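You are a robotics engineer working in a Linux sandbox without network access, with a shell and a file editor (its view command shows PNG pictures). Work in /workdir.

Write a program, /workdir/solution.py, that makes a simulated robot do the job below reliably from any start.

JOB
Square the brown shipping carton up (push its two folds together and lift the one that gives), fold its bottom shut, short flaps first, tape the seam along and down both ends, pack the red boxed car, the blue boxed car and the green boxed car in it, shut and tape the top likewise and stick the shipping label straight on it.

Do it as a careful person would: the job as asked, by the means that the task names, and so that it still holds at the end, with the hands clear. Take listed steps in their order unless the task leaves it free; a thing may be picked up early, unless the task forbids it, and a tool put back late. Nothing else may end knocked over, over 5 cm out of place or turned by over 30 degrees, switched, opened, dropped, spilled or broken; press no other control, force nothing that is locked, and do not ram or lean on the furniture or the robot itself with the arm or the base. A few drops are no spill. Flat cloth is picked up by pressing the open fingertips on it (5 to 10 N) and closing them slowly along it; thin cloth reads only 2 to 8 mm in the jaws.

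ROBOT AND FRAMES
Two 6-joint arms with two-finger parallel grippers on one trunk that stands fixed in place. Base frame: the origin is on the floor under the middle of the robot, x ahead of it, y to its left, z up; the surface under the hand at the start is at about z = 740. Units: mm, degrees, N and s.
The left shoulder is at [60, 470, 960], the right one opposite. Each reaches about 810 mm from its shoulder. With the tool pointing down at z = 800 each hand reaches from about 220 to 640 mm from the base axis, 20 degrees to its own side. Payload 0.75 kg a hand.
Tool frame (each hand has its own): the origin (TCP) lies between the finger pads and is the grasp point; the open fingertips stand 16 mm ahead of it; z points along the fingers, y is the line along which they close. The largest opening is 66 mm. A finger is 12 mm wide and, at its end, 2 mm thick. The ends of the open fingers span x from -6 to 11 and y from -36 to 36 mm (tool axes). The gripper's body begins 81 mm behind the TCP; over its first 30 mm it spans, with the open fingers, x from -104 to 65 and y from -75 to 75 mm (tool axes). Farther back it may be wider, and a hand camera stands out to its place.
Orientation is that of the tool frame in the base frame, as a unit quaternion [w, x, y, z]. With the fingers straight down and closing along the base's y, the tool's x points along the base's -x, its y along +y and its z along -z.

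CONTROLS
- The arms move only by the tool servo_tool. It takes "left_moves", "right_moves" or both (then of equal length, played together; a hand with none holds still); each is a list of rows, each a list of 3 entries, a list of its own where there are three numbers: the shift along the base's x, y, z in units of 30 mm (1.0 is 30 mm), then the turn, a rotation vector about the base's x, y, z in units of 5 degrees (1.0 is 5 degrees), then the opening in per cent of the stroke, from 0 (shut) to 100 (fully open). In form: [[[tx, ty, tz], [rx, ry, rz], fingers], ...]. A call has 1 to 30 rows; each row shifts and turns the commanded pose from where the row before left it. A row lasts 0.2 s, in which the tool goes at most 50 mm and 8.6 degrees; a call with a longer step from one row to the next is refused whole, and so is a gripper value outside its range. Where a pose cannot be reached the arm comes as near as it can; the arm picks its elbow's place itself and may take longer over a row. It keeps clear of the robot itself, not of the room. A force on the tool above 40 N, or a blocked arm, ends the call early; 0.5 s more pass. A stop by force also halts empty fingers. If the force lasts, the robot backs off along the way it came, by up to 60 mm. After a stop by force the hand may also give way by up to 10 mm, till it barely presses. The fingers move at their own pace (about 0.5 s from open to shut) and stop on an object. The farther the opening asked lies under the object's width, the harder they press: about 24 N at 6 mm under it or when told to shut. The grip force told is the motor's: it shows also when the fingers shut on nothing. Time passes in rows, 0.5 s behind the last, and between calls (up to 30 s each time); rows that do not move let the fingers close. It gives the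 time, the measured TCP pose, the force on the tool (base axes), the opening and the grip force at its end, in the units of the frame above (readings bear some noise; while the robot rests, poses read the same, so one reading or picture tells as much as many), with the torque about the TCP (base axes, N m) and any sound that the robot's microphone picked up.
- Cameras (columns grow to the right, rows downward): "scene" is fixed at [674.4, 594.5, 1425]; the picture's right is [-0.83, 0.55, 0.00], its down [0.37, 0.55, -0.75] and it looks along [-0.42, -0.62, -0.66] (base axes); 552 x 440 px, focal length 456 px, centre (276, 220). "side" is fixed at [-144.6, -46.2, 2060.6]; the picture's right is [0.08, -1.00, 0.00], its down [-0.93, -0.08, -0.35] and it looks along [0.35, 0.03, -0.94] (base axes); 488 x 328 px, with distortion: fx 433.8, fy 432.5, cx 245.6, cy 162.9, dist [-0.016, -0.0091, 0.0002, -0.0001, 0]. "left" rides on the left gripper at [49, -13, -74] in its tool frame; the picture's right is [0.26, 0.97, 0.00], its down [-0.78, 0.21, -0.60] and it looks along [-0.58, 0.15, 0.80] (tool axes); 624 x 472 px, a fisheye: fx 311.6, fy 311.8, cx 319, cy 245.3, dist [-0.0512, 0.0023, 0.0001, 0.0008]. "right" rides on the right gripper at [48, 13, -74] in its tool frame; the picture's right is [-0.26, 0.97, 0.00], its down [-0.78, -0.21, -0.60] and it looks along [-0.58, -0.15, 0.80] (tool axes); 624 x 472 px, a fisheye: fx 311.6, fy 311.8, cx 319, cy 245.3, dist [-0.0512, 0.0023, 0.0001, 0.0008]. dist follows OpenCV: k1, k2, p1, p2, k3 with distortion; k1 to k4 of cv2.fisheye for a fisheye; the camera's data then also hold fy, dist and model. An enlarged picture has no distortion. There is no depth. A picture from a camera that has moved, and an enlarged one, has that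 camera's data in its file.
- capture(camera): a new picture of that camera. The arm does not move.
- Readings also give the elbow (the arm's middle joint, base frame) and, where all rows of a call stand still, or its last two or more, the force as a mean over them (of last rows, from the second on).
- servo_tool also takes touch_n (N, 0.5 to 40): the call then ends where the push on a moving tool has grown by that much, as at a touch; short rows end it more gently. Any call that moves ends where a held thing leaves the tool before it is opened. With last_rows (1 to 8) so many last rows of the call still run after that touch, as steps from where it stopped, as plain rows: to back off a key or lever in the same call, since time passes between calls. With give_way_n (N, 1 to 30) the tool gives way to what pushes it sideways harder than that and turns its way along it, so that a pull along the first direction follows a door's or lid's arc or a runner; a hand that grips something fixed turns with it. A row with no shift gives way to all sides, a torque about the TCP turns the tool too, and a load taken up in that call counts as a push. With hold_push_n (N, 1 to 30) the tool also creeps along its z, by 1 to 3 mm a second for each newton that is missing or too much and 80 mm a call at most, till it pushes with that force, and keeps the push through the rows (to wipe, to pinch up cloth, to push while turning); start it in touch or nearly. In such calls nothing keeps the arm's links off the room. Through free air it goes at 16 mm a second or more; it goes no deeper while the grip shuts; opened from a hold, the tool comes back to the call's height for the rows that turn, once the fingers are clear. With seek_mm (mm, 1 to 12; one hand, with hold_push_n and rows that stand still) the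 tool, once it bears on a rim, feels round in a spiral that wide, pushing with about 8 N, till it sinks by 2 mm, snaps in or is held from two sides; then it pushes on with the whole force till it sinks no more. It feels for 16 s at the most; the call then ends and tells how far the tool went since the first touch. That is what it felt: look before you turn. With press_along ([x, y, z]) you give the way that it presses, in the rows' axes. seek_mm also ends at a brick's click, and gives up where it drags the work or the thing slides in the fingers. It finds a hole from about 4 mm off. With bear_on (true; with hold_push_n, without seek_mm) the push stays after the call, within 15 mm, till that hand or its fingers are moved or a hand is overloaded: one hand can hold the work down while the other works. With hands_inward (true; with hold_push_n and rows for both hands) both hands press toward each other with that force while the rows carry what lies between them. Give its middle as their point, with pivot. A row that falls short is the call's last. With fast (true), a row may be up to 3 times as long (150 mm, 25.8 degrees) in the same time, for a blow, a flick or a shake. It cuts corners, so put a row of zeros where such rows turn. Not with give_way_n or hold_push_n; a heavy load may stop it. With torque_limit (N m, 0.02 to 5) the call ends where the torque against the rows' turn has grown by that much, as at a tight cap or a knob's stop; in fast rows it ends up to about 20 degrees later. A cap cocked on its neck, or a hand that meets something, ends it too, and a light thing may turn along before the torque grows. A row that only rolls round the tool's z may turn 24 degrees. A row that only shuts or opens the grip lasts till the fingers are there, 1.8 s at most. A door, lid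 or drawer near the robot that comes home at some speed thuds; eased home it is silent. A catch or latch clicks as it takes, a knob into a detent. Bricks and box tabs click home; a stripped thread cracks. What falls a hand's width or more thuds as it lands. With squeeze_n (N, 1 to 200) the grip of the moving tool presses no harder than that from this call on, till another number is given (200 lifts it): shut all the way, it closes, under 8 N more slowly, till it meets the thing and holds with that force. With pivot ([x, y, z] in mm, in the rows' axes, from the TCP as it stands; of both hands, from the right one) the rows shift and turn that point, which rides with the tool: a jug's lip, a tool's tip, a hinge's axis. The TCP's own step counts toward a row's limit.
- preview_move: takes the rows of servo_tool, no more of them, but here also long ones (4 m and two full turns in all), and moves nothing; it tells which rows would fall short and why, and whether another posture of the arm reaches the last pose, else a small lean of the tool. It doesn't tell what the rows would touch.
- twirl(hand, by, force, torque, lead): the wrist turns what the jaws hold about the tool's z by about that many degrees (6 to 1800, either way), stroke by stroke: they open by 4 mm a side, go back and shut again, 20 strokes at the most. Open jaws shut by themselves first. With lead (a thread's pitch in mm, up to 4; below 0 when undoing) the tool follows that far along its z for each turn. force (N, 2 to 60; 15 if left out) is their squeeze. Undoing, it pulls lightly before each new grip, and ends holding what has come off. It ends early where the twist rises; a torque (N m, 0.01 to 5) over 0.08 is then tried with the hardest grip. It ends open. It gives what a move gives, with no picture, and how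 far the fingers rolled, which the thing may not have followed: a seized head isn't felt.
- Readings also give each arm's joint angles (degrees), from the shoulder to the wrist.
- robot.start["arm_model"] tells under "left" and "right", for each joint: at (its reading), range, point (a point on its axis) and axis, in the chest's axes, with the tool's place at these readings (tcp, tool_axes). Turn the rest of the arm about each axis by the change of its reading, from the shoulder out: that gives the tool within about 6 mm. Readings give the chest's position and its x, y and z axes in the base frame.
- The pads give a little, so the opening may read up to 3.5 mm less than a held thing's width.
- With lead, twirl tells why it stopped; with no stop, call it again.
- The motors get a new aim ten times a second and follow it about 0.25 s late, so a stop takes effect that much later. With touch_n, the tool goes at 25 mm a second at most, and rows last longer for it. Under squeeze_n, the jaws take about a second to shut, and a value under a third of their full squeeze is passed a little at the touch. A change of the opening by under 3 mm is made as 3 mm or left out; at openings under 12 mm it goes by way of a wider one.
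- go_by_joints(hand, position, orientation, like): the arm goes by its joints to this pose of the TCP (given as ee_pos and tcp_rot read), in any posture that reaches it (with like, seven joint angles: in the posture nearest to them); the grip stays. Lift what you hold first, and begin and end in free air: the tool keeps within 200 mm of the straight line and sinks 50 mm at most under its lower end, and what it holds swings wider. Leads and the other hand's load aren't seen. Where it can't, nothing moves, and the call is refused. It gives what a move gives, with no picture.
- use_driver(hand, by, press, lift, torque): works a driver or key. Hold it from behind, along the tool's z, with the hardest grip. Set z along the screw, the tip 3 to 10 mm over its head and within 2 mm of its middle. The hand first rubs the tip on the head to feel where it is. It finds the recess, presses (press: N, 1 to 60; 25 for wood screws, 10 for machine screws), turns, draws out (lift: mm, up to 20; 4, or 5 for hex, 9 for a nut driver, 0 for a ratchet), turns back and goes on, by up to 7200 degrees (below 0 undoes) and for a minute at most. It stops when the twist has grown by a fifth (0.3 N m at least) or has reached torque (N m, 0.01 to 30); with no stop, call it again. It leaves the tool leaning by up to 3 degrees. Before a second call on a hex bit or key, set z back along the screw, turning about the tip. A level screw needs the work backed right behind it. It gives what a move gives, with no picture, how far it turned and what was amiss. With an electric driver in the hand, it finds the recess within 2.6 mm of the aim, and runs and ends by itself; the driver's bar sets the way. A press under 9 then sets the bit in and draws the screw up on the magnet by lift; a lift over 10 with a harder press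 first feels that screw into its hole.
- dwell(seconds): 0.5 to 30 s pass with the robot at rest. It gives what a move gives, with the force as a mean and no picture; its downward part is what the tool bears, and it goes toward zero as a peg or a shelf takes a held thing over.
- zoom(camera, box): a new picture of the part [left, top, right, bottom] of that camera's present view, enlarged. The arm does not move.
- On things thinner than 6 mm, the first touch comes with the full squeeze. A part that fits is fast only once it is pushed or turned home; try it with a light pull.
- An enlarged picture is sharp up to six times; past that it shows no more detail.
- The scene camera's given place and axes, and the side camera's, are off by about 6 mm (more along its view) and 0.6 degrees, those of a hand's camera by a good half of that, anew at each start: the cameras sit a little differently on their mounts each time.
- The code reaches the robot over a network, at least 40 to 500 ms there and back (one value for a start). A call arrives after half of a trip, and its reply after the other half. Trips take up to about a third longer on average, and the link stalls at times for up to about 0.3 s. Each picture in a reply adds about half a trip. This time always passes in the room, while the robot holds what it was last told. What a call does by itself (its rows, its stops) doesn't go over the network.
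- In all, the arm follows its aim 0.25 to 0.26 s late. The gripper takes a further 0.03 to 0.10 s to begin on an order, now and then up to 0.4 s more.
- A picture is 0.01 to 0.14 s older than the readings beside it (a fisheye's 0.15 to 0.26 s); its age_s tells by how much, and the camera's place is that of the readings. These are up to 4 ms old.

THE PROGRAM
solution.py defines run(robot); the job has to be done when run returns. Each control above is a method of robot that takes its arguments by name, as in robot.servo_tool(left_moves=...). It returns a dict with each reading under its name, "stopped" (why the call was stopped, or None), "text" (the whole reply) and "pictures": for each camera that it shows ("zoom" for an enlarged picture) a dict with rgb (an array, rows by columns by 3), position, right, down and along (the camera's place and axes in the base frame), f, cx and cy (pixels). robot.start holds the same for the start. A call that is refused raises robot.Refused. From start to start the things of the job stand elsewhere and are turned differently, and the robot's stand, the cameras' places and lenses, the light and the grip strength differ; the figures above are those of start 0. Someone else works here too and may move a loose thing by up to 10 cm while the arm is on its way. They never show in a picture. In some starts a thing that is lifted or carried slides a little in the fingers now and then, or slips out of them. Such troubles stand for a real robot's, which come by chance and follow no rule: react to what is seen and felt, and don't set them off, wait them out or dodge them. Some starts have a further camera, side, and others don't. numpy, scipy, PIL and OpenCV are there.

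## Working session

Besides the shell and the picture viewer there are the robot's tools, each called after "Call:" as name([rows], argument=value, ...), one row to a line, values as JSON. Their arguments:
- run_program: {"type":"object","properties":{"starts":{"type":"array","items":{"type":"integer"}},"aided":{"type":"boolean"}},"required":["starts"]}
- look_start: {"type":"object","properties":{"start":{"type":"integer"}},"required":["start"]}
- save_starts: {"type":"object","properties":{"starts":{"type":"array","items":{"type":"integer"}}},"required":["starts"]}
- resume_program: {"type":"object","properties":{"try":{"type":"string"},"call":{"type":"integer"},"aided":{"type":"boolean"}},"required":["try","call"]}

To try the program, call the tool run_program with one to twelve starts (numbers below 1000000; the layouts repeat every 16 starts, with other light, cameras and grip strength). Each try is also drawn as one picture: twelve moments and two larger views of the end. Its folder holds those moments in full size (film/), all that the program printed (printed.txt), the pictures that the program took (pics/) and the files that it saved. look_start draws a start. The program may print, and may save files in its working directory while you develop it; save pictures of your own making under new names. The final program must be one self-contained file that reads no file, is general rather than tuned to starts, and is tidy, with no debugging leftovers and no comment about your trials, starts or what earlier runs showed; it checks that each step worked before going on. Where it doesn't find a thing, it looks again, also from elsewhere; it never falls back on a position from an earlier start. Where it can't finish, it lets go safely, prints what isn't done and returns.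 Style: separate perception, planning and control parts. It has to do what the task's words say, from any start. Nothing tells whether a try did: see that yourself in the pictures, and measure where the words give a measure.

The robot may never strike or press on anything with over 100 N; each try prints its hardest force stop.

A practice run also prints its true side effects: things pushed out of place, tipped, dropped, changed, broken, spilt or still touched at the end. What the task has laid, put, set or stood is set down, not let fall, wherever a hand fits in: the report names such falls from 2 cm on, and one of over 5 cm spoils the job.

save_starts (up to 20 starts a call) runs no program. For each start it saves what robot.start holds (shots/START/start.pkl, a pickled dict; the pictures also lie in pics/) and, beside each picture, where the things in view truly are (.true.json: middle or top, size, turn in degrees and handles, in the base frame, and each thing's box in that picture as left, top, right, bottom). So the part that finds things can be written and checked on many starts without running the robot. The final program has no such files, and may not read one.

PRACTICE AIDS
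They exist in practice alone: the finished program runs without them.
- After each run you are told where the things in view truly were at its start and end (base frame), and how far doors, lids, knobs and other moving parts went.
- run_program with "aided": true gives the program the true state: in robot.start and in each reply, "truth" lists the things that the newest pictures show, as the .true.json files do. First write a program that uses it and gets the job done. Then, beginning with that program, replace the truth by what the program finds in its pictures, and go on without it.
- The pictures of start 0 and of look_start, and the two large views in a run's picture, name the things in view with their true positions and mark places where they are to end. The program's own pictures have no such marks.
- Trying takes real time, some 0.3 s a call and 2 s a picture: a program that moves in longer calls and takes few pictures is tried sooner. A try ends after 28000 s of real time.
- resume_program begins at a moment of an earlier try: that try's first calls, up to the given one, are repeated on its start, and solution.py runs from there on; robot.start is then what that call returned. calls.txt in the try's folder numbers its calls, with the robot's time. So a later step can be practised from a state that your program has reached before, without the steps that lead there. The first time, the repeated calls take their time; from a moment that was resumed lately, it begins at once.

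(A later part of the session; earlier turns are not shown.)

```bash
cd /workdir && cat src/k_ctrl.py src/m_look.py
```

```text
# ---------------------------------------------------------------- control

ROW_SECONDS = 0.2
STROKE = 66.0
NOTHING = np.zeros((0, 4))


class Trouble(Exception):
    """A step did not come off."""


class Arm:
    """One arm: where it truly is (pose), where it is meant to be (aim) and what it was told (sent).

    Its joints sag under gravity and stick within a dead band, so orders lead the aim by both."""

    SAG = vec(0.13, 0.143, 0.167, 0.58, 0.58, 0.58)
    GIVE = vec(0.68, 0.2, 0.19, 1.15, 0.45, 1.5)
    STICK = vec(0.14, 0.28, 0.26, 0.15, 0.15, 0.15)
    STICK_UNDER_LOAD = vec(0, 0.06, 0.03, 0.1, 0.1, 0.1)

    def __init__(self, side):
        self.side = side
        self.errors = ArmErrors(side)
        self.sent = None
        self.grip = STROKE
        self.hold()

    def read(self, reply):
        key = self.side + "_"
        self.reading = Pose(reply[key + "ee_pos"], from_quat(reply[key + "tcp_rot"]))
        self.joints = np.array(reply[key + "joint angles"], float)[[0, 1, 3, 4, 5, 6]]
        self.force = np.array(reply.get(key + "mean force", reply[key + "ft_force"]), float)
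        self.opening = float(reply[key + "opening"])
        if self.sent is None:
            self.give_in()

    @property
    def pose(self):
        return self.errors.tool(self.joints) @ arm_chain(self.side, self.joints)[2].inv() @ self.reading

    @property
    def tip(self):
        return self.pose.at(self.nose)

    def lag(self):
        """From where the nose is to where it is meant to be."""
        return self.aim.at(self.nose) - self.tip

    def hand(self, opening=None):
        """Balls that make up the hand and what it holds."""
        opening = max(self.grip, self.opening) if opening is None else opening
        return np.concatenate([hand_balls(self.side, opening), self.burden])

    def hold(self, balls=NOTHING, load=None, nose=TIP_MIDDLE):
        """Note what the hand holds: its balls, its mass and middle, and the point that does the pushing."""
        self.burden, self.load, self.nose = balls, load, nose

    def balls(self):
        return arm_balls(self.side, self.posture, self.errors, self.hand())

    def give_in(self):
        """Take the present place as the aim, as the robot does after a stop."""
        self.sent, self.aim, self.posture = self.reading, self.pose, self.joints
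        self.lean, self.trim, self.push = np.zeros(6), np.zeros(6), np.zeros(3)

    def recalibrate(self, errors):
        self.errors, self.aim = errors, errors.tool(self.posture)

    def order(self, aim, push):
        """Take on a new aim and a force to push with there; returns the pose to ask for."""
        joints = self.errors.joints(aim, self.posture)
        if joints is None:
            raise Trouble(f"the {self.side} arm cannot reach {aim.p.round()}")
        own, lever = own_weight(self.side, joints), levers(self.side, joints, self.nose)
        borne = -lever @ push
        if self.load:
            borne += levers(self.side, joints, self.load[1])[:, 2] * -9.81 * self.load[0]
        bracing = self.GIVE * (lever @ (push - self.push))
        self.lean = np.clip(self.lean + (joints - self.posture + bracing) / 0.1, -1, 1)
        self.trim = self.trim * np.exp(-np.abs(joints - self.posture).max() / 25)
        self.aim, self.posture, self.push = aim, joints, push
        stick = self.STICK + self.STICK_UNDER_LOAD * np.abs(own + borne)
        return arm_chain(self.side, joints + self.lean * stick - self.SAG * own - self.GIVE * borne + self.trim)[2]

    def compliance(self):
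        """How far (mm) the nose gives for each newton, as a matrix."""
        lever = levers(self.side, self.posture, self.nose)
        return lever.T @ (np.radians(self.GIVE)[:, None] * lever) * 1000

    def felt(self):
        """The force with which the nose pushes, from how the joints are deflected."""
        miss = self.posture - self.errors.joints(self.pose, self.posture)
        doubt = self.STICK + self.STICK_UNDER_LOAD * np.abs(own_weight(self.side, self.posture))
        bends = levers(self.side, self.posture, self.nose) * (self.GIVE / doubt)[:, None]
        return self.push + np.linalg.solve(bends.T @ bends + np.eye(3) / 400, bends.T @ (miss / doubt))

    def row(self, aim, push):
        """The row of servo_tool that heads for an aim."""
        order = self.order(aim, push)
        shift, spun = order.p - self.sent.p, to_rotvec(order.R @ self.sent.R.T)
        shift *= min(1.0, 49.0 / max(np.linalg.norm(shift), 1e-9))
        spun *= min(1.0, 8.5 / max(np.linalg.norm(spun), 1e-9))
        self.sent = moved_camera(self.sent, np.append(shift, spun))
        return [np.round(shift / 30, 6).tolist(), np.round(spun / 5, 6).tolist(), self.grip / STROKE * 100]

    def correct(self):
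        """Lead each joint further toward its aim by what it now falls short."""
        miss = np.clip(self.posture - self.errors.joints(self.pose, self.posture), -2, 2)
        astray = np.abs(miss) > 0.08
        self.trim = self.trim + np.where(astray & (self.lean * np.sign(miss) > 0.5), miss, 0)
        self.lean = np.where(astray, np.sign(miss), self.lean)


class Rig:
    """The robot's controls, in terms of true poses."""

    def __init__(self, robot):
        self.robot = robot
        self.arms = {side: Arm(side) for side in SIDES}
        self.left, self.right = self.arms["left"], self.arms["right"]
        self.table_tints = {}
        self.things = {}
        self.sounds = ""
        self.note(robot.start)

    def note(self, reply):
        self.sounds += "".join(line for line in reply.get("text", "").splitlines() if line.startswith("heard"))
        for arm in self.arms.values():
            arm.read(reply)
        return reply

    def steps(self, paths, speed, spin):
        """One aim per row for each hand, through its waypoints, the hands keeping step."""
        aims = {side: [self.arms[side].aim] for side in paths}
        for leg in range(max(len(path) for path in paths.values())):
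            ends = {side: path[min(leg, len(path) - 1)] for side, path in paths.items()}
            gaps = [aims[side][-1].gap(end) for side, end in ends.items()]
            count = max(1, int(np.ceil(max(max(mm / speed, deg / spin) for mm, deg in gaps) / ROW_SECONDS)))
            for side, end in ends.items():
                start = aims[side][-1]
                aims[side] += [start.toward(end, (k + 1) / count) for k in range(count)]
        return {side: poses[1:] for side, poses in aims.items()}

    def move(self, paths=None, grips=None, pushes=None, speed=180.0, spin=35.0, rest=0, **options):
        """Straight moves through waypoints, openings in mm, pushes in N; returns why they were stopped, or None."""
        paths = {side: [path] if isinstance(path, Pose) else list(path) for side, path in (paths or {}).items()}
        for side, grip in (grips or {}).items():
            self.arms[side].grip = float(np.clip(grip, 0, STROKE))
            paths.setdefault(side, [self.arms[side].aim])
        for side in pushes or {}:
            paths.setdefault(side, [self.arms[side].aim] * 3)
        return self.play(self.steps(paths, speed, spin), rest, pushes, **options)

    def play(self, aims, rest=0, pushes=None, **options):
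        """Send one row for each aim; each hand's push changes evenly on the way."""
        plans = {}
        for side, poses in aims.items():
            now = self.arms[side].push
            plan = list(zip(poses, np.linspace(now, (pushes or {}).get(side, now), len(poses) + 1)[1:]))
            plans[side] = plan + plan[-1:] * rest
        for first in range(0, len(next(iter(plans.values()))), 30):
            rows = {side + "_moves": [self.arms[side].row(aim, push) for aim, push in plan[first:first + 30]]
                    for side, plan in plans.items()}
            stopped = self.note(self.robot.servo_tool(**rows, **options))["stopped"]
            if stopped:
                for side in aims:
                    self.arms[side].give_in()
                return stopped
        return None

    def perform(self, steps, lag=30.0):
        """Run steps one by one; a stop, or a hand that stays far behind its aim, is trouble."""
        for step in steps:
            stopped = self.move(step.hands, pushes=step.pushes, speed=step.speed, spin=22, rest=1)
            if stopped:
                raise Trouble(stopped)
            if any(np.linalg.norm(self.arms[side].lag()) > lag for side in step.hands):
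                raise Trouble("a hand strayed from its way")

    def grip(self, side, opening):
        """Work the fingers; returns the opening that they come to."""
        self.move(grips={side: opening}, rest=3)
        return self.arms[side].opening

    def dwell(self, seconds):
        self.note(self.robot.dwell(seconds=seconds))

    def settle(self, *sides, within=1.5):
        """Trim out what is left between aim and place, in free air."""
        for _ in range(3):
            astray = [arm for arm in map(self.arms.get, sides) if max(arm.aim.gap(arm.pose)) > within]
            if not astray:
                return
            for arm in astray:
                arm.correct()
            self.play({arm.side: [arm.aim] for arm in astray}, rest=1)

    def back_off(self, *sides, by=45.0):
        """End all pushing and draw hands back, against their fingers' direction and a little upward."""
        self.move({side: self.arms[side].pose for side in sides}, pushes={side: np.zeros(3) for side in sides}, rest=1)
        ways = {side: [arm.aim.shifted(by * way) for way in (0.4 * EZ - arm.aim.z, 0.7 * EZ - 0.4 * arm.aim.z, EZ)
                       if self.room(side).follow([arm.aim.shifted(by * way)], arm.posture)]
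                for side, arm in self.arms.items() if side in sides}
        if any(ways.values()):
            self.move({side: way[0] for side, way in ways.items() if way}, speed=70, rest=1)

    def room(self, side, without=(), hand=None, alone=False):
        """What an arm has to keep clear of, leaving out the things whose names begin as given."""
        arm, other = self.arms[side], self.arms[SIDES[side == "left"]]
        boxes = {name: box for name, box in {**FIXTURES, **self.things}.items() if not name.startswith(tuple(without))}
        return Room(side, arm.errors, arm.hand() if hand is None else hand, boxes, None if alone else other.balls())

    def best_posture(self, side, poses, without=(), hand=None):
        return self.room(side, without, hand, alone=True).best_posture(poses, self.arms[side].posture)

    def ease(self, steps, grips, without=("carton",)):
        """The room (mm) that each hand, empty and so far open, has on these steps."""
        for side, grip in grips.items():
            yield self.best_posture(side, track(steps, side), without, hand_balls(side, grip))[1]

    def clearance(self, boxes, without):
        """The least distance from these blocks to other things."""
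        return self.room("left", ("table", *without)).block_gaps(np.concatenate([box.balls(26) for box in boxes])).min()

    def begin(self, steps, grips, without=("carton",), pace=1.0):
        """Bring each hand to the start of the steps, in the posture from which it follows them best."""
        postures = {side: self.best_posture(side, track(steps, side), without, self.arms[side].hand(grip))[0]
                    for side, grip in grips.items()}
        if any(posture is None for posture in postures.values()):
            raise Trouble("it is out of reach")
        for number, side in enumerate(grips):
            if number == 0:
                self.make_way(side, postures[side])
            self.go(side, postures[side], grips[side], pace)
        self.settle(*grips)

    def make_way(self, side, posture):
        """Park the other arm if it is idle and stands where this one is to go."""
        other = self.arms[SIDES[side == "left"]]
        if not other.push.any() and not len(other.burden) and self.room(side).gaps(posture)[-1] < 45:
            self.park(other.side)

    def park(self, *sides):
        for side in sides:
            self.go(side, rest_joints(side))

    def go(self, side, posture, grip=None, pace=1.0):
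        """Take an arm round all known things to a posture."""
        arm = self.arms[side]
        if np.abs(posture - arm.posture).max() < 0.05 and grip in (None, arm.grip):
            return
        route = self.room(side, hand=arm.hand(max(grip or 0, arm.grip, arm.opening))).route(arm.posture, posture)
        if route is None:
            raise Trouble(f"the {side} arm finds no way")
        arm.grip = arm.grip if grip is None else grip
        stopped = self.travel(side, route, pace)
        if not stopped and np.linalg.norm(arm.lag()) > 20:
            stopped = self.swing(side, posture)
        if stopped:
            raise Trouble(f"the {side} arm was stopped on its way: {stopped}")

    def travel(self, side, route, pace=1.0):
        """Move by the joints through postures; where the wrist is nearly straight, rows won't do."""
        arm, postures = self.arms[side], []
        arm.trim = np.zeros(6)
        route = [arm.posture] + list(np.reshape(route, (-1, 6)))
        for a, b in zip(route, route[1:]):
            probes = [arm.errors.tool(q) for q in np.linspace(a, b, 9)]
            mm, deg = 8 * np.max([p.gap(q) for p, q in zip(probes, probes[1:])], axis=0)
            count = int(max(mm / 215, deg / 38, np.abs(b - a).max() / 46) / pace / ROW_SECONDS) + 1
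            postures += list(np.linspace(a, b, count + 1)[1:])
        while postures:
            bent = [q[4] * np.sign(arm.posture[4]) > WRIST_BENT for q in postures]
            count = bent.index(False) if False in bent else len(bent)
            rows, postures = [arm.errors.tool(q) for q in postures[:count]], postures[count:]
            stopped = rows and self.play({side: rows}, 0 if postures else 2, {side: np.zeros(3)})
            if postures and not stopped:
                beyond = [k for k, q in enumerate(postures) if abs(q[4]) > WRIST_BENT] or [len(postures) - 1]
                for count in beyond[:9:2]:
                    stopped = self.swing(side, postures[count])
                    if stopped != "refused":
                        break
                postures = postures[min(count + 1, len(postures) - 1):] if abs(arm.posture[4]) > WRIST_BENT else []
            if stopped:
                return stopped
        return None

    def swing(self, side, joints):
        """Go to a posture by the joints."""
        arm, pose = self.arms[side], arm_chain(side, joints)[2]
        try:
            stopped = self.note(self.robot.go_by_joints(
                hand=side, position=pose.p.tolist(), orientation=to_quat(pose.R),
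                like=np.insert(joints, 2, 0.0).tolist()))["stopped"]
        except self.robot.Refused:
            return "refused"
        arm.give_in()
        if not stopped:
            arm.sent, arm.aim, arm.posture = pose, arm.errors.tool(joints), joints
        return stopped

    def view(self, camera, picture):
        """A picture with the camera's true pose, its colour cast and what the robot itself hides of it."""
        view = View(picture)
        view.camera = camera
        if camera in self.arms:
            arm = self.arms[camera]
            view.joints = nearest_joints(camera, arm.reading, arm.joints)
            view.mount = arm.reading.inv() @ view.pose
            view.pose = arm.errors.camera(view)
        view = view.without(np.concatenate([arm_balls(side, arm.joints, arm.errors, hand_balls(side, arm.opening))
                                            for side, arm in self.arms.items()]))
        if camera not in self.table_tints:
            self.table_tints[camera] = table_tint(view)
        view.table_tint = self.table_tints[camera]
        return view

    def look(self, camera):
        return self.view(camera, self.robot.capture(camera=camera)["pictures"][camera])


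# ---------------------------------------------------------------- looking: what stands where

Thing = namedtuple("Thing", "shape height yaws side distance boxes")
CARS = {f"{colour} car": colour for colour in ("red", "blue", "green")}
THINGS = {"gun": Thing(GUN, TABLE, range(0, 360, 8), "right", 280, gun_boxes),
          "feeder": Thing(FEEDER, LABEL_HEIGHT, range(-160, -19, 8), "right", 200, feeder_boxes),
          **{name: Thing(car_shape(colour), TABLE + CAR[2] / 2, range(0, 180, 10), "left", 200, car_boxes)
             for name, colour in CARS.items()}}
SURE = 0.42


def within(a, b, mm, degrees):
    return bool(np.all(np.less(a.gap(b), (mm, degrees))))


class Watch:
    """Keeps track of the things on the table by looking at them, and tells the rig what is in its way."""

    def __init__(self, rig):
        self.rig = rig
        self.places = {}
        self.flat = self.carton = self.former = None
        self.skew = 0.0
        start = [rig.view(camera, picture) for camera, picture in rig.robot.start["pictures"].items()]
        self.fixed = [view.camera for view in start if view.camera not in SIDES]
        self.views = start

    def note(self, name, frame, boxes=None):
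        self.places[name] = frame
        self.rig.things.update({f"{name} {part}": box for part, box in (boxes or THINGS[name].boxes)(frame).items()})

    def forget(self, name):
        self.rig.things = {key: box for key, box in self.rig.things.items() if not key.startswith(name)}

    def look_from(self, side, target, distance, elevation=60.0, unlike=(), toward=None):
        """A picture of a target by a hand's camera, from another bearing than the pictures in unlike; [] if none."""
        rig, bearings = self.rig, [yaw_of(view.pose.p - target) for view in unlike]
        posture = view_posture(rig.room(side), rig.arms[side].posture, target, distance, elevation, bearings, toward)
        if posture is None:
            return []
        rig.go(side, posture)
        return [rig.look(side)]

    def overview(self):
        """Pictures of the whole table, by the fixed cameras and by each empty hand from high up."""
        views = []
        for side, arm in self.rig.arms.items():
            if not len(arm.burden):
                for across in (60, 330):
                    views += self.look_from(side, vec(450, -across * SIDE[side], TABLE), 380, 70)
                self.rig.park(side)
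        return views + [self.rig.look(camera) for camera in self.fixed]

    def survey(self):
        """Find the flat carton, calibrate both arms on it, and spot all other things."""
        rig = self.rig
        for side in SIDES:
            rig.swing(side, rest_joints(side))
        for attempt in range(3):
            self.views = (self.overview() if attempt else self.views) + [rig.look(camera) for camera in self.fixed]
            self.note_flat(spot(self.views, FLAT_CARTON, TABLE, range(-135, -44, 5)))
            if self.calibrate():
                break
        else:
            raise Trouble("the flat carton is not found")
        self.views += self.overview()
        self.note("leaflet", find_leaflet(self.views[-6:]).frame, leaflet_boxes)
        for name in THINGS:
            self.note(name, self.spot(name, self.views))

    def spot(self, name, views, near=None):
        """Roughly where a thing is; the gun's handle is as red as a car."""
        thing, gun = THINGS[name], self.places.get("gun")
        taken = [gun.at(x, 0, 0) for x in (-130, -60, 34)] if name == "red car" else []
        return spot(views, thing.shape, thing.height, thing.yaws, near, taken)

    def calibrate(self):
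        """Sight the flat carton from many postures; true if enough of the sightings agree."""
        rig, flat, shots = self.rig, self.flat, []
        errors = {side: ArmErrors(side) for side in SIDES}
        for side, arm in rig.arms.items():
            known = len(shots)
            for posture in survey_postures(side, flat, 9):
                rig.travel(side, posture)
                view = rig.look(side)
                self.views.append(view)
                sighting = sight_flat_carton(view, flat, 45 if len(shots) < known + 3 else 25)
                if sighting:
                    shots.append((side, view.joints, view.mount, sighting))
                    if len(shots) <= known + 3:
                        flat, errors, _ = calibrate_arms(shots, flat, errors)
                        arm.recalibrate(errors[side])
            rig.travel(side, rest_joints(side))
        if not shots:
            return False
        flat, errors, misfits = calibrate_arms(shots, flat, errors)
        agreeing = [shot[0] for shot, misfit in zip(shots, misfits) if misfit < 6]
        if min(map(agreeing.count, SIDES)) < 6:
            errors = {side: ArmErrors(side) for side in SIDES}
        for side, arm in rig.arms.items():
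            arm.recalibrate(errors[side])
        for view in self.views:
            if view.camera in SIDES:
                view.pose = errors[view.camera].camera(view)
        self.note_flat(flat)
        return min(map(agreeing.count, SIDES)) >= 6

    def note_flat(self, flat):
        self.flat, self.carton = flat, None
        self.rig.things["carton"] = flat_box(flat)

    def flat_stayed(self, sides):
        """Whether the flat carton lies where it did, as the hands see it from where they are."""
        fit = fit_on_table([self.rig.look(side) for side in sides], FLAT_CARTON, self.flat)
        return fit.agreement > SURE and within(fit.frame, self.flat, 9, 3)

    def find_flat(self):
        """Find the flat carton anew; true if it is there."""
        middle, views = self.flat.at(SHORT / 2, 0, 0), []
        for side in SIDES * 2:
            views += self.look_from(side, middle, 340, 75, views)
            self.rig.park(side)
            rough = fit_on_table(views, FLAT_CARTON, spot(views, FLAT_CARTON, TABLE, range(-135, -44, 5)))
            sightings = [(sight_flat_carton(view, rough.frame, 12), view.pose) for view in views]
            sightings = [pair for pair in sightings if pair[0]]
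            if len(sightings) >= 2:
                self.note_flat(place_flat_carton(sightings, rough.frame))
                return True
            middle = rough.frame.at(SHORT / 2, 0, 0) if rough.agreement > SURE else middle
        return False

    def find(self, name):
        """Look at a thing from close by; where it isn't seen, search for it, from elsewhere too."""
        thing, views = THINGS[name], []
        for attempt in range(6):
            place = self.places[name]
            if attempt == 3:
                views, place = [], self.spot(name, self.overview())
            views += self.look_from(thing.side, place.p, thing.distance * (1 + 0.25 * len(views)), 62, views)
            fit = fit_on_table(views, thing.shape, place)
            if fit.agreement < SURE + 0.1 and views:
                rough = self.spot(name, views, place.p)
                fit = max(fit, fit_on_table(views, thing.shape, rough), key=lambda each: each.agreement)
            if fit.agreement > SURE:
                self.note(name, fit.frame)
                if within(fit.frame, place, 40, 180):
                    return fit.frame
        raise Trouble(f"the {name} is not found")

    def stayed(self, name):
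        """Whether a thing lies about where it did, as the hand that is about to take it sees it."""
        thing, place = THINGS[name], self.places[name]
        fit = fit_on_table([self.rig.look(thing.side)], thing.shape, place, (6, 6, 4))
        if fit.agreement < SURE - 0.1 or not within(fit.frame, place, 8, 6):
            return False
        self.note(name, place.toward(fit.frame, 0.6))
        return True

    def in_hand(self, side, shape, held, pivot, spread, views):
        """A thing's frame in the tool's, as pictures show it; None if they don't."""
        tool = self.rig.arms[side].pose
        fit = fit_held(views, shape, tool @ held, pivot, spread)
        return tool.inv() @ fit.frame if fit.agreement > SURE - 0.1 else None

    def expect(self, carton):
        """Note what the carton should be like after a step."""
        self.former, self.carton = self.carton, carton
        self.rig.things["carton"] = carton_box(carton)

    def see_carton(self):
        """Look at the carton from two sides, and from more where that leaves doubt."""
        guesses, views = [self.carton], []
        if self.former and not within(self.former.rim, self.carton.rim, 20, 10):
            guesses.append(self.former)
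        sides = [side for side, arm in self.rig.arms.items() if not len(arm.burden)]
        for _ in range(3):
            for side in (sides * 2)[:2]:
                views += self.look_from(side, self.carton.rim.at(0, 0, -30), 340, 52, views)
            for guess in guesses:
                carton, self.skew, agreement = fit_carton(views, guess)
                if agreement > SURE + 0.1:
                    self.expect(carton)
                    self.former, self.views = None, views
                    return
        raise Trouble("the carton is not found as expected")

    def carton_moved(self):
        """Look at the carton anew; true if it no longer stands where it did."""
        before = self.carton
        self.see_carton()
        return not within(self.carton.rim, before.rim, 8, 3)

    def carton_stayed(self, views):
        """Whether the carton stands where it did, by pictures from the hands that are about to touch it."""
        rim, depth, flaps = self.carton
        burdens = np.concatenate([placed(arm.pose, arm.burden) for arm in self.rig.arms.values()])
        fit = fit_on_table([view.without(burdens) for view in views], carton_shape(depth, flaps), rim)
        return fit.agreement > SURE - 0.1 and within(fit.frame, rim, 14, 6)

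    def taped(self):
        """Whether tape shows along the seam and down the end at which it was torn off."""
        for points, outward in tape_patches(self.carton.rim):
            middle = points.mean(0)
            if not facing_views(self.views, middle, outward):
                self.views += self.look_from("left", middle, 250, 45, toward=yaw_of(outward))
            if mean_vote(facing_views(self.views, middle, outward), "tape", points) < -0.1:
                return False
        return True

    def in_carton(self, name):
        """Whether a car shows through the carton's opening."""
        rim = self.carton.rim
        views = self.look_from("left", rim.at(0, 0, -50), 300, 85)
        opening = rim.at(lattice(range(-95, 96, 5), range(-68, 69, 4), [0]))
        return bool(views) and mean_vote(views, CARS[name], opening) > -0.94

    def label_lies(self, seat):
        """Whether the label is seen on its seat, and straight."""
        views = []
        for _ in range(2):
            views += self.look_from("left", seat.p, 250, 70, views)
            fit = fit_on_table(views, LABEL, seat)
            if fit.agreement > SURE - 0.1 and within(fit.frame, seat, 25, 8):
                return True
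        return False
```

```bash
cd /workdir && cat src/d_shape.py src/dev.py; sed -n 320,336p src/p_job.py
```

```text
# ---------------------------------------------------------------- perception: fitting shapes to pictures
#
# A shape is a list of parts, painted in turn; a part is a set of flat faces of one stuff.

RING = 24
Part = namedtuple("Part", "stuff rings weight", defaults=[1.0])
Fit = namedtuple("Fit", "frame values agreement")


def ring(corners):
    """Points round a face, close enough to follow the bends of a fisheye."""
    corners = np.asarray(corners, float)
    return np.linspace(corners, np.roll(corners, -1, 0), RING // len(corners), endpoint=False, axis=1).reshape(-1, 3)


def sheet(low, high, z):
    return ring([(low[0], low[1], z), (high[0], low[1], z), (high[0], high[1], z), (low[0], high[1], z)])[None]


def disc(x, y, z, radius):
    return np.array([vec(x, y, z) + radius * heading(a) for a in np.arange(RING) * 360 / RING])[None]


def prism(top, depth, sides=4):
    """A face and the walls that hang under it."""
    upper = top[0, ::RING // sides]
    return np.concatenate([top, [ring([a, b, b - depth * EZ, a - depth * EZ])
                                 for a, b in zip(upper, np.roll(upper, 1, 0))]])


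def painted(view, shape, frame, border=0):
    """Which part, counted from 1, each pixel shows within a window of the picture; and that window."""
    outlines = [view.pixels(frame.at(part.rings)) for part in shape]
    every = np.concatenate(outlines).reshape(-1, 2)
    low = np.clip(every.min(0) - 1 - border, 0, view.size - 1).astype(int)
    high = np.clip(every.max(0) + 2 + border, low + 1, view.size).astype(int)
    canvas = np.zeros((high - low)[::-1], np.uint8)
    for number, faces in enumerate(outlines, 1):
        for face in np.int32(np.clip(faces - low, -2000, 2000) * 16):
            cv2.fillPoly(canvas, [face], number, cv2.LINE_8, 4)
    return canvas, np.s_[low[1]:high[1], low[0]:high[0]]


def support(views, shape, frame):
    """The sum of the votes of all pixels that a shape covers."""
    total = 0.0
    for view in views:
        canvas, window = painted(view, shape, frame)
        total += sum(part.weight * float(ballot(view, part.stuff)[window][canvas == number].sum())
                     for number, part in enumerate(shape, 1))
    return total


def agreement(views, shape, frame):
    """How well the pictures bear out a shape's outline: 1 where all agrees, 0 where nothing does."""
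    votes, count = 0.0, 150.0
    for view in views:
        canvas, window = painted(view, shape, frame, 8)
        for stuff in {part.stuff for part in shape}:
            own = np.isin(canvas, [n for n, part in enumerate(shape, 1) if part.stuff == stuff])
            depth = ndimage.distance_transform_edt(own) - ndimage.distance_transform_edt(~own)
            band = (np.abs(depth) > 1.2) & (np.abs(depth) < 4.5) & own.any()
            cast = ballot(view, stuff)[window]
            inner, outer = cast[band & own], cast[band & ~own]
            told = min(np.abs(inner).sum(), np.abs(outer).sum())
            if told > 0:
                votes += told * (inner.sum() / np.abs(inner).sum() - outer.sum() / np.abs(outer).sum()) / 2
                count += told
    return votes / count


def mean_vote(views, stuff, points):
    """From 1 where all points show a stuff to -1 where none does; 0 where they aren't seen."""
    votes = [sample(ballot(view, stuff), pixels) * view.inside(pixels) for view in views for pixels in [view.pixels(points)]]
    return float(np.sum(votes) / (np.abs(votes).sum() + 1))


def facing_views(views, point, outward):
    return [view for view in views if unit(view.pose.p - point) @ outward > 0.3]


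def fit_shape(views, model, spread):
    """The values, near zero, for which the shape and frame that model gives suit the pictures best."""
    spread = np.asarray(spread, float)

    def cost(x):
        return 3 * x @ x - support(views, *model(x * spread))

    x = np.zeros(len(spread))
    for step in (1.0, -0.4, 0.15):
        simplex = x + step * np.eye(len(x) + 1, len(x), -1)
        x = minimize(cost, x, method="Nelder-Mead", options=dict(
            initial_simplex=simplex, xatol=abs(step) / 12, fatol=np.inf, maxfev=70 * len(x))).x
    shape, frame = model(x * spread)
    return Fit(frame, x * spread, agreement(views, shape, frame))


def slid(frame, values):
    """A frame shifted on the table and turned about its upright."""
    return Pose(frame.p + vec(values[0], values[1], 0), rot_z(values[2]) @ frame.R)


def fit_on_table(views, shape, frame, spread=(10, 10, 6)):
    return fit_shape(views, lambda values: (shape, slid(frame, values)), spread)


def fit_held(views, shape, frame, pivot, spread):
    """Fit a thing that may have shifted and turned about a point of its own; a spread of 0 rules that motion out."""
    free = np.eye(6)[np.flatnonzero(spread)]
    return fit_shape(views, lambda values: (shape, frame @ Pose(pivot) @ nudge(values @ free) @ Pose(-pivot)),
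                     free @ spread)


def spot(views, shape, height, yaws, near=None, taken=()):
    """Rough frame of a shape whose origin is at this height: on the table or near a point, but not at taken ones."""
    cell = 5.0
    xs, ys = np.arange(0, 950, cell), np.arange(-700, 700, cell)
    reach = int(max(np.hypot(*part.rings.T[:2]).max() for part in shape) / cell) + 6
    plans = []
    for part in shape:
        votes, told = np.zeros((2, len(xs), len(ys)), np.float32)
        level = Pose((0, 0, height + (part.rings[..., 2].min() + part.rings[..., 2].max()) / 2))
        for view in views:
            plan, seen = plan_view(view, ballot(view, part.stuff), level, xs, ys)
            votes += plan * seen
            told += np.abs(plan) * seen
        plans.append(votes / (told + 0.3))
    X, Y = np.meshgrid(xs, ys, indexing="ij")
    allowed = (X > 150) & (np.abs(Y) < 560) if near is None else np.hypot(X - near[0], Y - near[1]) < 160
    for point in taken:
        allowed &= np.hypot(X - point[0], Y - point[1]) > 70
    best = (-np.inf, None)
    for yaw in yaws:
        canvas, score = np.zeros((2 * reach + 1,) * 2, np.uint8), 0.0
        for number, part in enumerate(shape, 1):
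            for face in part.rings @ rot_z(yaw).T:
                cv2.fillPoly(canvas, [np.int32((face[:, 1::-1] / cell + reach) * 16)], number, cv2.LINE_8, 4)
        for number, (part, plan) in enumerate(zip(shape, plans), 1):
            alike = np.isin(canvas, [n for n, other in enumerate(shape, 1) if other.stuff == part.stuff])
            own, around = canvas == number, ndimage.binary_dilation(alike, iterations=4) & ~alike
            if own.any():
                kernel = np.float32(own / own.sum() - around / around.sum())
                score = score + cv2.filter2D(plan, -1, kernel, borderType=cv2.BORDER_CONSTANT)
        i, j = np.unravel_index(np.where(allowed, score, -np.inf).argmax(), X.shape)
        best = max(best, (score[i, j], Pose((xs[i], ys[j], height), rot_z(yaw))), key=lambda pair: pair[0])
    return best[1]


# ---------------------------------------------------------------- perception: the things' shapes

CAR = vec(122, 52, 43)
LABEL_HEIGHT = TABLE + 75
FLAT_CARTON = [Part("card", sheet((-LONG / 2, -126), (LONG / 2 + SHORT, 126), 9))]
# The gun's frame lies on the outer face of its side plate, x along the handle toward the roller and z along the roller.
GUN = [Part("tape", np.concatenate([prism(disc(34, 25, 53.5, 53), 48, 12),
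                                    [ring([(82, 46, 5), (127, -42, 5), (127, -42, 53), (82, 46, 53)])]])),
       Part("red", disc(34, 25, 53.5, 36.5)), Part("red", prism(sheet((-155, -10), (-27, 10), 44), 30))]
# The label's y points from its free end into the feeder.
LABEL = [Part("paper", sheet((-38, -57), (38, 57), 0))]
FEEDER = [Part("dark", prism(sheet((-59, -26), (59, 83), -1), 74))] + LABEL
# The leaflet's frame lies in the middle of its board's foot, y away from the robot.
LEAFLET_TOP = vec(0, 124, 265)
LEAFLET = [Part("paper", ring([(-210, 0, 0), (210, 0, 0), LEAFLET_TOP + 210 * EX, LEAFLET_TOP - 210 * EX])[None])]


def car_shape(colour, size=CAR):
    faces = prism(sheet(-size / 2, size / 2, size[2] / 2), size[2])
    return [Part(colour, faces[1:]), Part(colour, faces[:1], 2.0)]


def find_leaflet(views):
    frames = [Pose((x, y, TABLE), rot_z(yaw)) for x in range(520, 880, 45) for y in range(-240, 241, 60)
              for yaw in (-115, -90, -65)]
    return fit_on_table(views, LEAFLET, max(frames, key=lambda frame: support(views, LEAFLET, frame)), (30, 30, 12))


# ---------------------------------------------------------------- perception: the standing carton
#
# The rim is a frame in the middle of the open end, level with the long flaps' creases, x along the seam.
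# Flaps are counted round from the one at +x; a flap's angle is 0 upright and 90 shut.

RIM_ON_FLAPS, RIM_ON_BOTTOM = 179.7, 108.5
CREASES = np.array([(101.9, 0, -3.8), (0, 74.4, 0), (-101.9, 0, -3.8), (0, -74.4, 0)])
HALF_WALLS = vec(103.75, 76.25)
Carton = namedtuple("Carton", "rim depth flaps")


def carton_shape(depth, flaps, skew=0.0):
    faces = [prism(sheet(-HALF_WALLS, HALF_WALLS, 0), depth)]
    for number, angle in enumerate(flaps):
        half = (SHORT, LONG)[number % 2] / 2 - 3
        crease = Pose(CREASES[number], rot_z(90 * number) @ rot_y(-angle))
        faces += [crease.at(ring([(x, -half, 0), (x, half, 0), (x, half, 73.5), (x, -half, 73.5)]))[None]
                  for x in (-1.9, 1.9)]
    faces = np.concatenate(faces)
    faces[..., 0] += faces[..., 1] * np.tan(np.radians(skew))
    return [Part("card", faces)]


def tape_patches(rim):
    """Points that tape must cover, on the seam and on the end at -x, each with the direction that they face."""
    return [(rim.at(lattice(range(-95, 96, 10), (-10, 0, 10), [2])), rim.z),
            (rim.at(lattice([-HALF_WALLS[0]], (-10, 0, 10), range(-30, -9, 4))), -rim.x)]


def fit_carton(views, expected):
    """The carton as the pictures show it, how far its walls are out of square, and the agreement."""
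    depth, flaps = expected.depth, np.array(expected.flaps, float)
    rim = fit_on_table(views, carton_shape(depth, flaps), expected.rim, (25, 25, 8)).frame
    for number in (1, 3, 0, 2):
        def merit(angle):
            trial = np.where(np.arange(4) == number, angle, flaps)
            return support(views, carton_shape(depth, trial), rim) - 8 * abs(angle - expected.flaps[number])

        flaps[number] = max([flaps[number], -35, -18, 0, 18, 36, 54, 72, 90], key=merit)

    def model(values):
        return carton_shape(depth, flaps + vec(0, values[3], 0, values[4]), values[5]), slid(rim, values)

    fit = fit_shape(views, model, (4, 4, 2, 4, 4, 2))
    return Carton(fit.frame, depth, flaps + vec(0, fit.values[3], 0, fit.values[4])), fit.values[5], fit.agreement

# ---------------------------------------------------------------- dev helpers
import pickle, time, sys, os, traceback
from PIL import Image
np.set_printoptions(precision=1, suppress=True, linewidth=220)
_log=None
def log(*a):
    global _log
    if _log is None: _log=open('log.txt','w')
    print(*a,file=_log,flush=True)
def short(n): return n.replace('brown shipping ','').replace('carton ','')
def iv(v): return '('+','.join(str(int(round(x))) for x in v)+')'
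class Spy:
    def __init__(s,robot): s._r=robot; s.start=robot.start; s.Refused=robot.Refused; s.n=0; s.truth={}; s.fresh={}; s.clock=0; s.take(robot.start)
    def take(s,r):
        if 'truth' in r and r.get('pictures'): s.fresh={short(t['name']):t for t in r['truth']}; s.truth.update(s.fresh)
        s.clock=r.get('clock',s.clock)
    def __getattr__(s,k):
        f=getattr(s._r,k)
        def g(**kw):
            r=f(**kw); s.n+=1; s.take(r)
            snd=[l for l in r['text'].split('\n') if l and not l.startswith(('stops so far','left_','right_','clock','chest','left joints allow','right joints allow','stopped'))] if k!='capture' else []
            if r.get('stopped') or snd: log('    !',s.n,k,r.get('stopped') or '',str(snd)[:200])
            return r
        return g
def _enc(v):
    if isinstance(v,Pose): return ('POSE',v.p,v.R)
    if isinstance(v,Box): return ('BOX',v.frame.p,v.frame.R,v.half*2)
    if isinstance(v,ArmErrors): return ('ERR',v.side,v.values)
    if isinstance(v,Grip): return ('GRIP',*map(_enc,v))
    if isinstance(v,Carton): return ('CARTON',_enc(v.rim),v.depth,v.flaps)
    if isinstance(v,dict): return {k:_enc(x) for k,x in v.items()}
    if isinstance(v,list): return [_enc(x) for x in v]
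    return v
def _dec(v):
    if isinstance(v,tuple) and v and isinstance(v[0],str):
        if v[0]=='POSE': return Pose(*v[1:])
        if v[0]=='BOX': return Box(Pose(*v[1:3]),v[3])
        if v[0]=='ERR': return ArmErrors(*v[1:])
        if v[0]=='GRIP': return Grip(*map(_dec,v[1:]))
        if v[0]=='CARTON': return Carton(_dec(v[1]),*v[2:])
    if isinstance(v,dict): return {k:_dec(x) for k,x in v.items()}
    if isinstance(v,list): return [_dec(x) for x in v]
    return v
def dump_view(v,name,**extra):
    d=_enc({k:x for k,x in v.__dict__.items() if k in('pose','f','c','fisheye','dist','size','camera','joints','mount','table_tint')}); d['png']=cv2.imencode('.png',v.rgb)[1]; d['hid']=np.packbits(v.hidden); d['extra']=_enc(extra)
    pickle.dump(d,open(name+'.view','wb'))
def read_view(path):
    d=pickle.load(open(path,'rb')); v=View.__new__(View); v.rgb=cv2.imdecode(d.pop('png'),1); h=d.pop('hid'); v.hidden=np.unpackbits(h)[:v.rgb.shape[0]*v.rgb.shape[1]].reshape(v.rgb.shape[:2])>0
    v.tint=v.table_tint=None; v.ballots={}; v.__dict__.update(_dec(d)); v.name=os.path.basename(path)[:-5]; return v
def tpose(t): return Pose(t['centre'],rot_z(t['yaw']))
def tgun(t):
    c,h=vec(*t['centre']),vec(*t['handles'][0]); R=rot_z(t['yaw']); return Pose((c+h)/2-R@vec(-47,8.5,29),R)
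def tight(rig,side,pose,without=()):
    room=rig.room(side,without); out=[]
    for q in rig.arms[side].errors.solutions(pose):
        g=room.gaps(q); n=room.names+['arm']; out.append(f"{iv(q)} m{joint_margin(q):.0f} "+' '.join(f'{n[k]}:{g[k]:.0f}' for k in np.argsort(g)[:3]))
    log('tight',side,' | '.join(out))
def wrapf(owner,name,after=None,before=None):
    f=owner[name] if isinstance(owner,dict) else getattr(owner,name)
    def g(*a,**k):
        c=before and before(*a,**k); r=f(*a,**k); after and after(r,*a,**k); return r
    owner.__setitem__(name,g) if isinstance(owner,dict) else setattr(owner,name,g)
SHOT=[0]; CAMS=['scene']; HALF=230
def shoot(rig,p,half=None):
    for cam in CAMS:
        r=rig.robot._r; pic=r.capture(camera=cam)['pictures'][cam]; v=View(pic); im=v.rgb
        if cam not in SIDES:
            c=v.pixels(vec(*p)); h=(half or HALF)*v.f[0]/np.linalg.norm(vec(*p)-v.pose.p)
            b=[int(max(0,c[0]-h)),int(max(0,c[1]-h)),int(min(v.size[0],c[0]+h)),int(min(v.size[1],c[1]+h))]; im=cv2.resize(im[b[1]:b[3],b[0]:b[2]],None,fx=2,fy=2,interpolation=cv2.INTER_CUBIC)
        Image.fromarray(im).save(f'f{SHOT[0]:02d}{cam}.png')
    SHOT[0]+=1
def probe(rig):
    rig.robot.capture(camera='scene'); T=rig.robot.fresh; c=lambda k:J.gauge.at(vec(*T[k]['centre']))
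    ax=[];off=[]; mid=(rig.left.tip+rig.right.tip)/2; hy=rig.left.pose.y
    for w in ('front','back','left','right'):
        P={k:c(n) for k,n in ((-1,w+' bottom flap'),(0,w+' wall'),(1,w+' top flap')) if n in T}; ks=sorted(P); d=90 if w in('front','back') else 86.2
        if len(ks)>1: a=unit(P[ks[-1]]-P[ks[0]]); ax.append(a); off.append((mid-P[ks[0]])@a+ks[0]*d)
    if not ax: return '[?]'
    a=unit(np.mean(ax,0)); lw=next((T[k]['now'] if k!='back wall' else 180-T[k]['now'] for k in('left wall','right wall','back wall') if k in T),-1)
    return '[a%.0f y%.0f tip%.0f tw%.0f]'%(lw,np.mean(off),np.degrees(np.arcsin(-a[2])),np.degrees(np.arccos(min(1,abs(a@hy)))))
J=None; DRY=False
def instrument():
    G=globals()
    def init(s,*a):
        Exception.__init__(s,*a); st=traceback.extract_stack()[:-1]; log('  TROUBLE',J.rig.robot.n,*a,'@',' '.join(f'{f.name}:{f.lineno}' for f in st[-6:] if f.name not in('g','dev_run')))
    Trouble.__init__=init
    def looked(v,rig,cam):
        v.name=f'v{rig.robot.n:04d}{cam}'; w=J.watch
        dump_view(v,v.name,truth=rig.robot.fresh,carton=w.carton,flat=w.flat,places=w.places,arms={s:a.pose for s,a in rig.arms.items()},held=J.held)
    DRY or wrapf(Rig,'look',looked)
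    perform=Rig.perform
    def perf(rig,steps,lag=30.):
        out=[]
        try:
            for s in steps:
                try: perform(rig,[s],lag)
                finally:
                    out.append('/'.join(iv(rig.arms[k].lag()) for k in s.hands))
                    if G.get('PROBE') and G['PROBE'](sys._getframe(1).f_code.co_name,len(steps)): out[-1]+=probe(rig)
                    if G.get('FILM') and G['FILM'](sys._getframe(1).f_code.co_name,len(steps)): shoot(rig,np.mean([rig.arms[k].tip for k in s.hands],axis=0))
        finally: DRY or log('   do',sys._getframe(1).f_code.co_name,sys._getframe(1).f_lineno,f'#{rig.robot.n}',' '.join(out))
    Rig.perform=perf
    wrapf(Rig,'grip',lambda r,rig,side,o: log('   grip',side,o,r))
    def chosen(r,options,rate,*a,**k):
        if any(f.name=='choose' for f in traceback.extract_stack()) or G.get('INNER'): return
        who=sys._getframe(2).f_code.co_name
        if who in('best_pinch','best_drag','best_grip','best_home') and r[1]>8: return
        log('  chose',who,desc(r[0]),'%.0f'%r[1])
        if r[1]<5:
            G['INNER']=1
            for o in ([r[0]] if r[0] is not None else [o for o,c in sorted(options,key=lambda p:p[1])[:2]]):
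                v=[]
                for x in rate(o):
                    v.append('%.0f'%x)
                    if x<-99: break
                log('  rated',who,desc(o),' '.join(v))
            G['INNER']=0
    wrapf(G,'choose',chosen)
    def explain(rig,steps,grips,without=('carton',),pace=1):
        for side,grip in grips.items():
            hand=rig.arms[side].hand(grip); P=track(steps,side); q,sc=rig.best_posture(side,P,without,hand)
            if q is not None and sc<5:
                room=rig.room(side,without,hand,True); P=[a.toward(b,x) for a,b in zip(P,P[1:]+P[-1:]) for x in (0,.25,.5,.75)]; w=[]
                for i,q in enumerate(room.follow(P,q) or []): g=room.gaps(q)[:-1]; w.append(min((g.min(),room.names[g.argmin()]),(2*joint_margin(q),'joint'),(q[2]-20,'elbow'),(2*abs(q[4])-10,'wrist'))+(i/4,iv(q)))
                log('  tight',[f.name for f in traceback.extract_stack() if f.name in dir(Job) and f.name not in('at_carton','achieve','attempt')][-1],side,'%.0f'%sc,'%.0f %s step%.1f %s'%min(w) if w else '')
    wrapf(Rig,'begin',before=explain)
    if DRY: return
    nm=lambda views:','.join(getattr(v,'name','?')[1:6] for v in views[:5])
    def shadow(stuff,frame):
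        T=J.rig.robot.fresh; k={'red':'red boxed car','blue':'blue boxed car','green':'green boxed car','tape':'red tape gun','dark':'shipping label','paper':'shipping label'}.get(stuff)
        if k not in T or 'centre' not in T[k]: return ''
        t=J.gauge@(tgun(T[k]) if stuff=='tape' else tpose(T[k])); return f"err{iv(frame.p-t.p)} {wrap(yaw_of(frame.x)-yaw_of(t.x),180):.0f} tilt{T[k].get('tilt')}"
    def fitted(r,views,shape,frame,*a):
        who=sys._getframe(2).f_code.co_name
        if who!='fit_carton': log('  fit',who,shape[0].stuff,nm(views),desc(r.frame),'d',np.round(r.values,1),'a%.2f'%r.agreement,shadow(shape[0].stuff,r.frame))
    wrapf(G,'fit_on_table',fitted); wrapf(G,'fit_held',fitted)
    def cfit(r,views,e):
        T=J.rig.robot.truth; s=' '.join(''.join(w[0] for w in k.split())+'=%g'%t['now'] for k,t in sorted(T.items()) if 'now' in t and abs(t['now'])>0.9 and k not in ('back wall','right wall'))
        if 'inside' in T: t=J.gauge@Pose(T['inside']['top'],rot_z(T['inside']['yaw'])); s+=f" err{iv((r[0].rim.p-t.p)[:2])} {wrap(yaw_of(r[0].rim.x)-yaw_of(t.x),180):.0f}"
        log('  carton',nm(views),desc(r[0].rim),'d',iv(r[0].rim.p-e.rim.p),iv(r[0].flaps),'skew%.0f a%.2f'%r[1:],'|',s)
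    wrapf(G,'fit_carton',cfit)
    wrapf(G,'calibrate_arms',lambda r,shots,*a: len(shots)>7 and log('  calib',len(shots),iv(r[2]),desc(r[0])))
    wrapf(G,'spot',lambda r,views,shape,*a: log('  spot',shape[0].stuff,desc(r)))
def desc(o):
    if isinstance(o,Pose): return f'{iv(o.p)}{yaw_of(o.x):.0f}'
    if isinstance(o,Grip): return 'G'+iv(o.at.p)+iv(o.at.z*10)
    if isinstance(o,(tuple,list)): return '['+' '.join(map(desc,o))+']'
    return str(o)
def state(job):
    w=job.watch; r=job.rig
    return _enc(dict(arms={k:a.__dict__ for k,a in r.arms.items()},things=r.things,tints=r.table_tints,truth=r.robot.truth,watch={k:v for k,v in w.__dict__.items() if k not in('rig','views')},job={k:v for k,v in job.__dict__.items() if k not in('rig','watch')}))
def dev_run(robot,first=0,last=99,ck=None,after=None):
    global J
    robot=Spy(robot); instrument()
    if ck:
        n,d=pickle.load(open(f'/workdir/runs/{ck}/stage{first}.pkl','rb')); d=_dec(d); robot.start=dict(robot.start,pictures={}); robot.n=n
    job=J=Job(robot); job.gauge=Pose()
    if ck:
        for s,a in d['arms'].items(): job.rig.arms[s].__dict__.update(a)
        job.rig.things=d['things']; job.rig.table_tints=d['tints']; robot.truth={**d['truth'],**robot.truth}; job.watch.__dict__.update(d['watch']); job.__dict__.update(d['job']); job.rig.note(robot.start)
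    for k,(name,stage) in list(enumerate(job.stages()))[first:last+1]:
        log('STAGE',k,name,'call',robot.n,'clock',robot.clock,'cpu %.0f'%time.process_time())
        try: stage()
        except (Trouble,robot.Refused) as e: log('GAVE UP',repr(e)); return job
        if k==0 and 'carton' in robot.truth and not DRY:
            c=robot.truth['carton']; job.gauge=job.watch.flat@Pose(c['centre'][:2]+[740],rot_z(c['yaw'])).inv(); log('  gauge',iv(job.watch.flat.p-c['centre']),'%.1f'%yaw_of(job.gauge.x))
        job.rig.dwell(0.5); pickle.dump((robot.n,state(job)),open(f'stage{k+1}.pkl','wb'))
    log('END call',robot.n,'clock',robot.clock,'cpu %.0f'%time.process_time()); after and after(job)
    return job
            stroke = track(gun_steps(rim, HANGING_GUN, WHOLE_STROKE), "right")
            yield rig.best_posture("right", stroke, ("carton", "gun"), with_gun)[1]
            yield from rig.ease(sum(long_flap_steps(rim, -20)[:2], []), LONG_FLAP_HANDS)
            room = Room("right", rig.right.errors, hand_balls("right", GUN_OPENING),
                        {"carton": carton_box(watch.carton._replace(rim=rim, flaps=np.full(4, 50)))})
            yield room.best_posture(track(taking_steps("right", watch.places["gun"], GUN_GRIPS[0][0]), "right"), rig.right.posture)[1]

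        def fold():
            rig.perform(self.at_carton(
                lambda carton: sum(long_flap_steps(carton.rim, min(0, *carton.flaps[1::2]))[:2], []), LONG_FLAP_HANDS)[:7])
            rim = watch.carton.rim
            for _ in range(9):
                rig.dwell(6)
                if (rig.right.lag() - rig.left.lag()) @ rim.y < -3:
                    break
            _, shut, away = long_flap_steps(rim)
            rig.perform(shut, lag=20)
```

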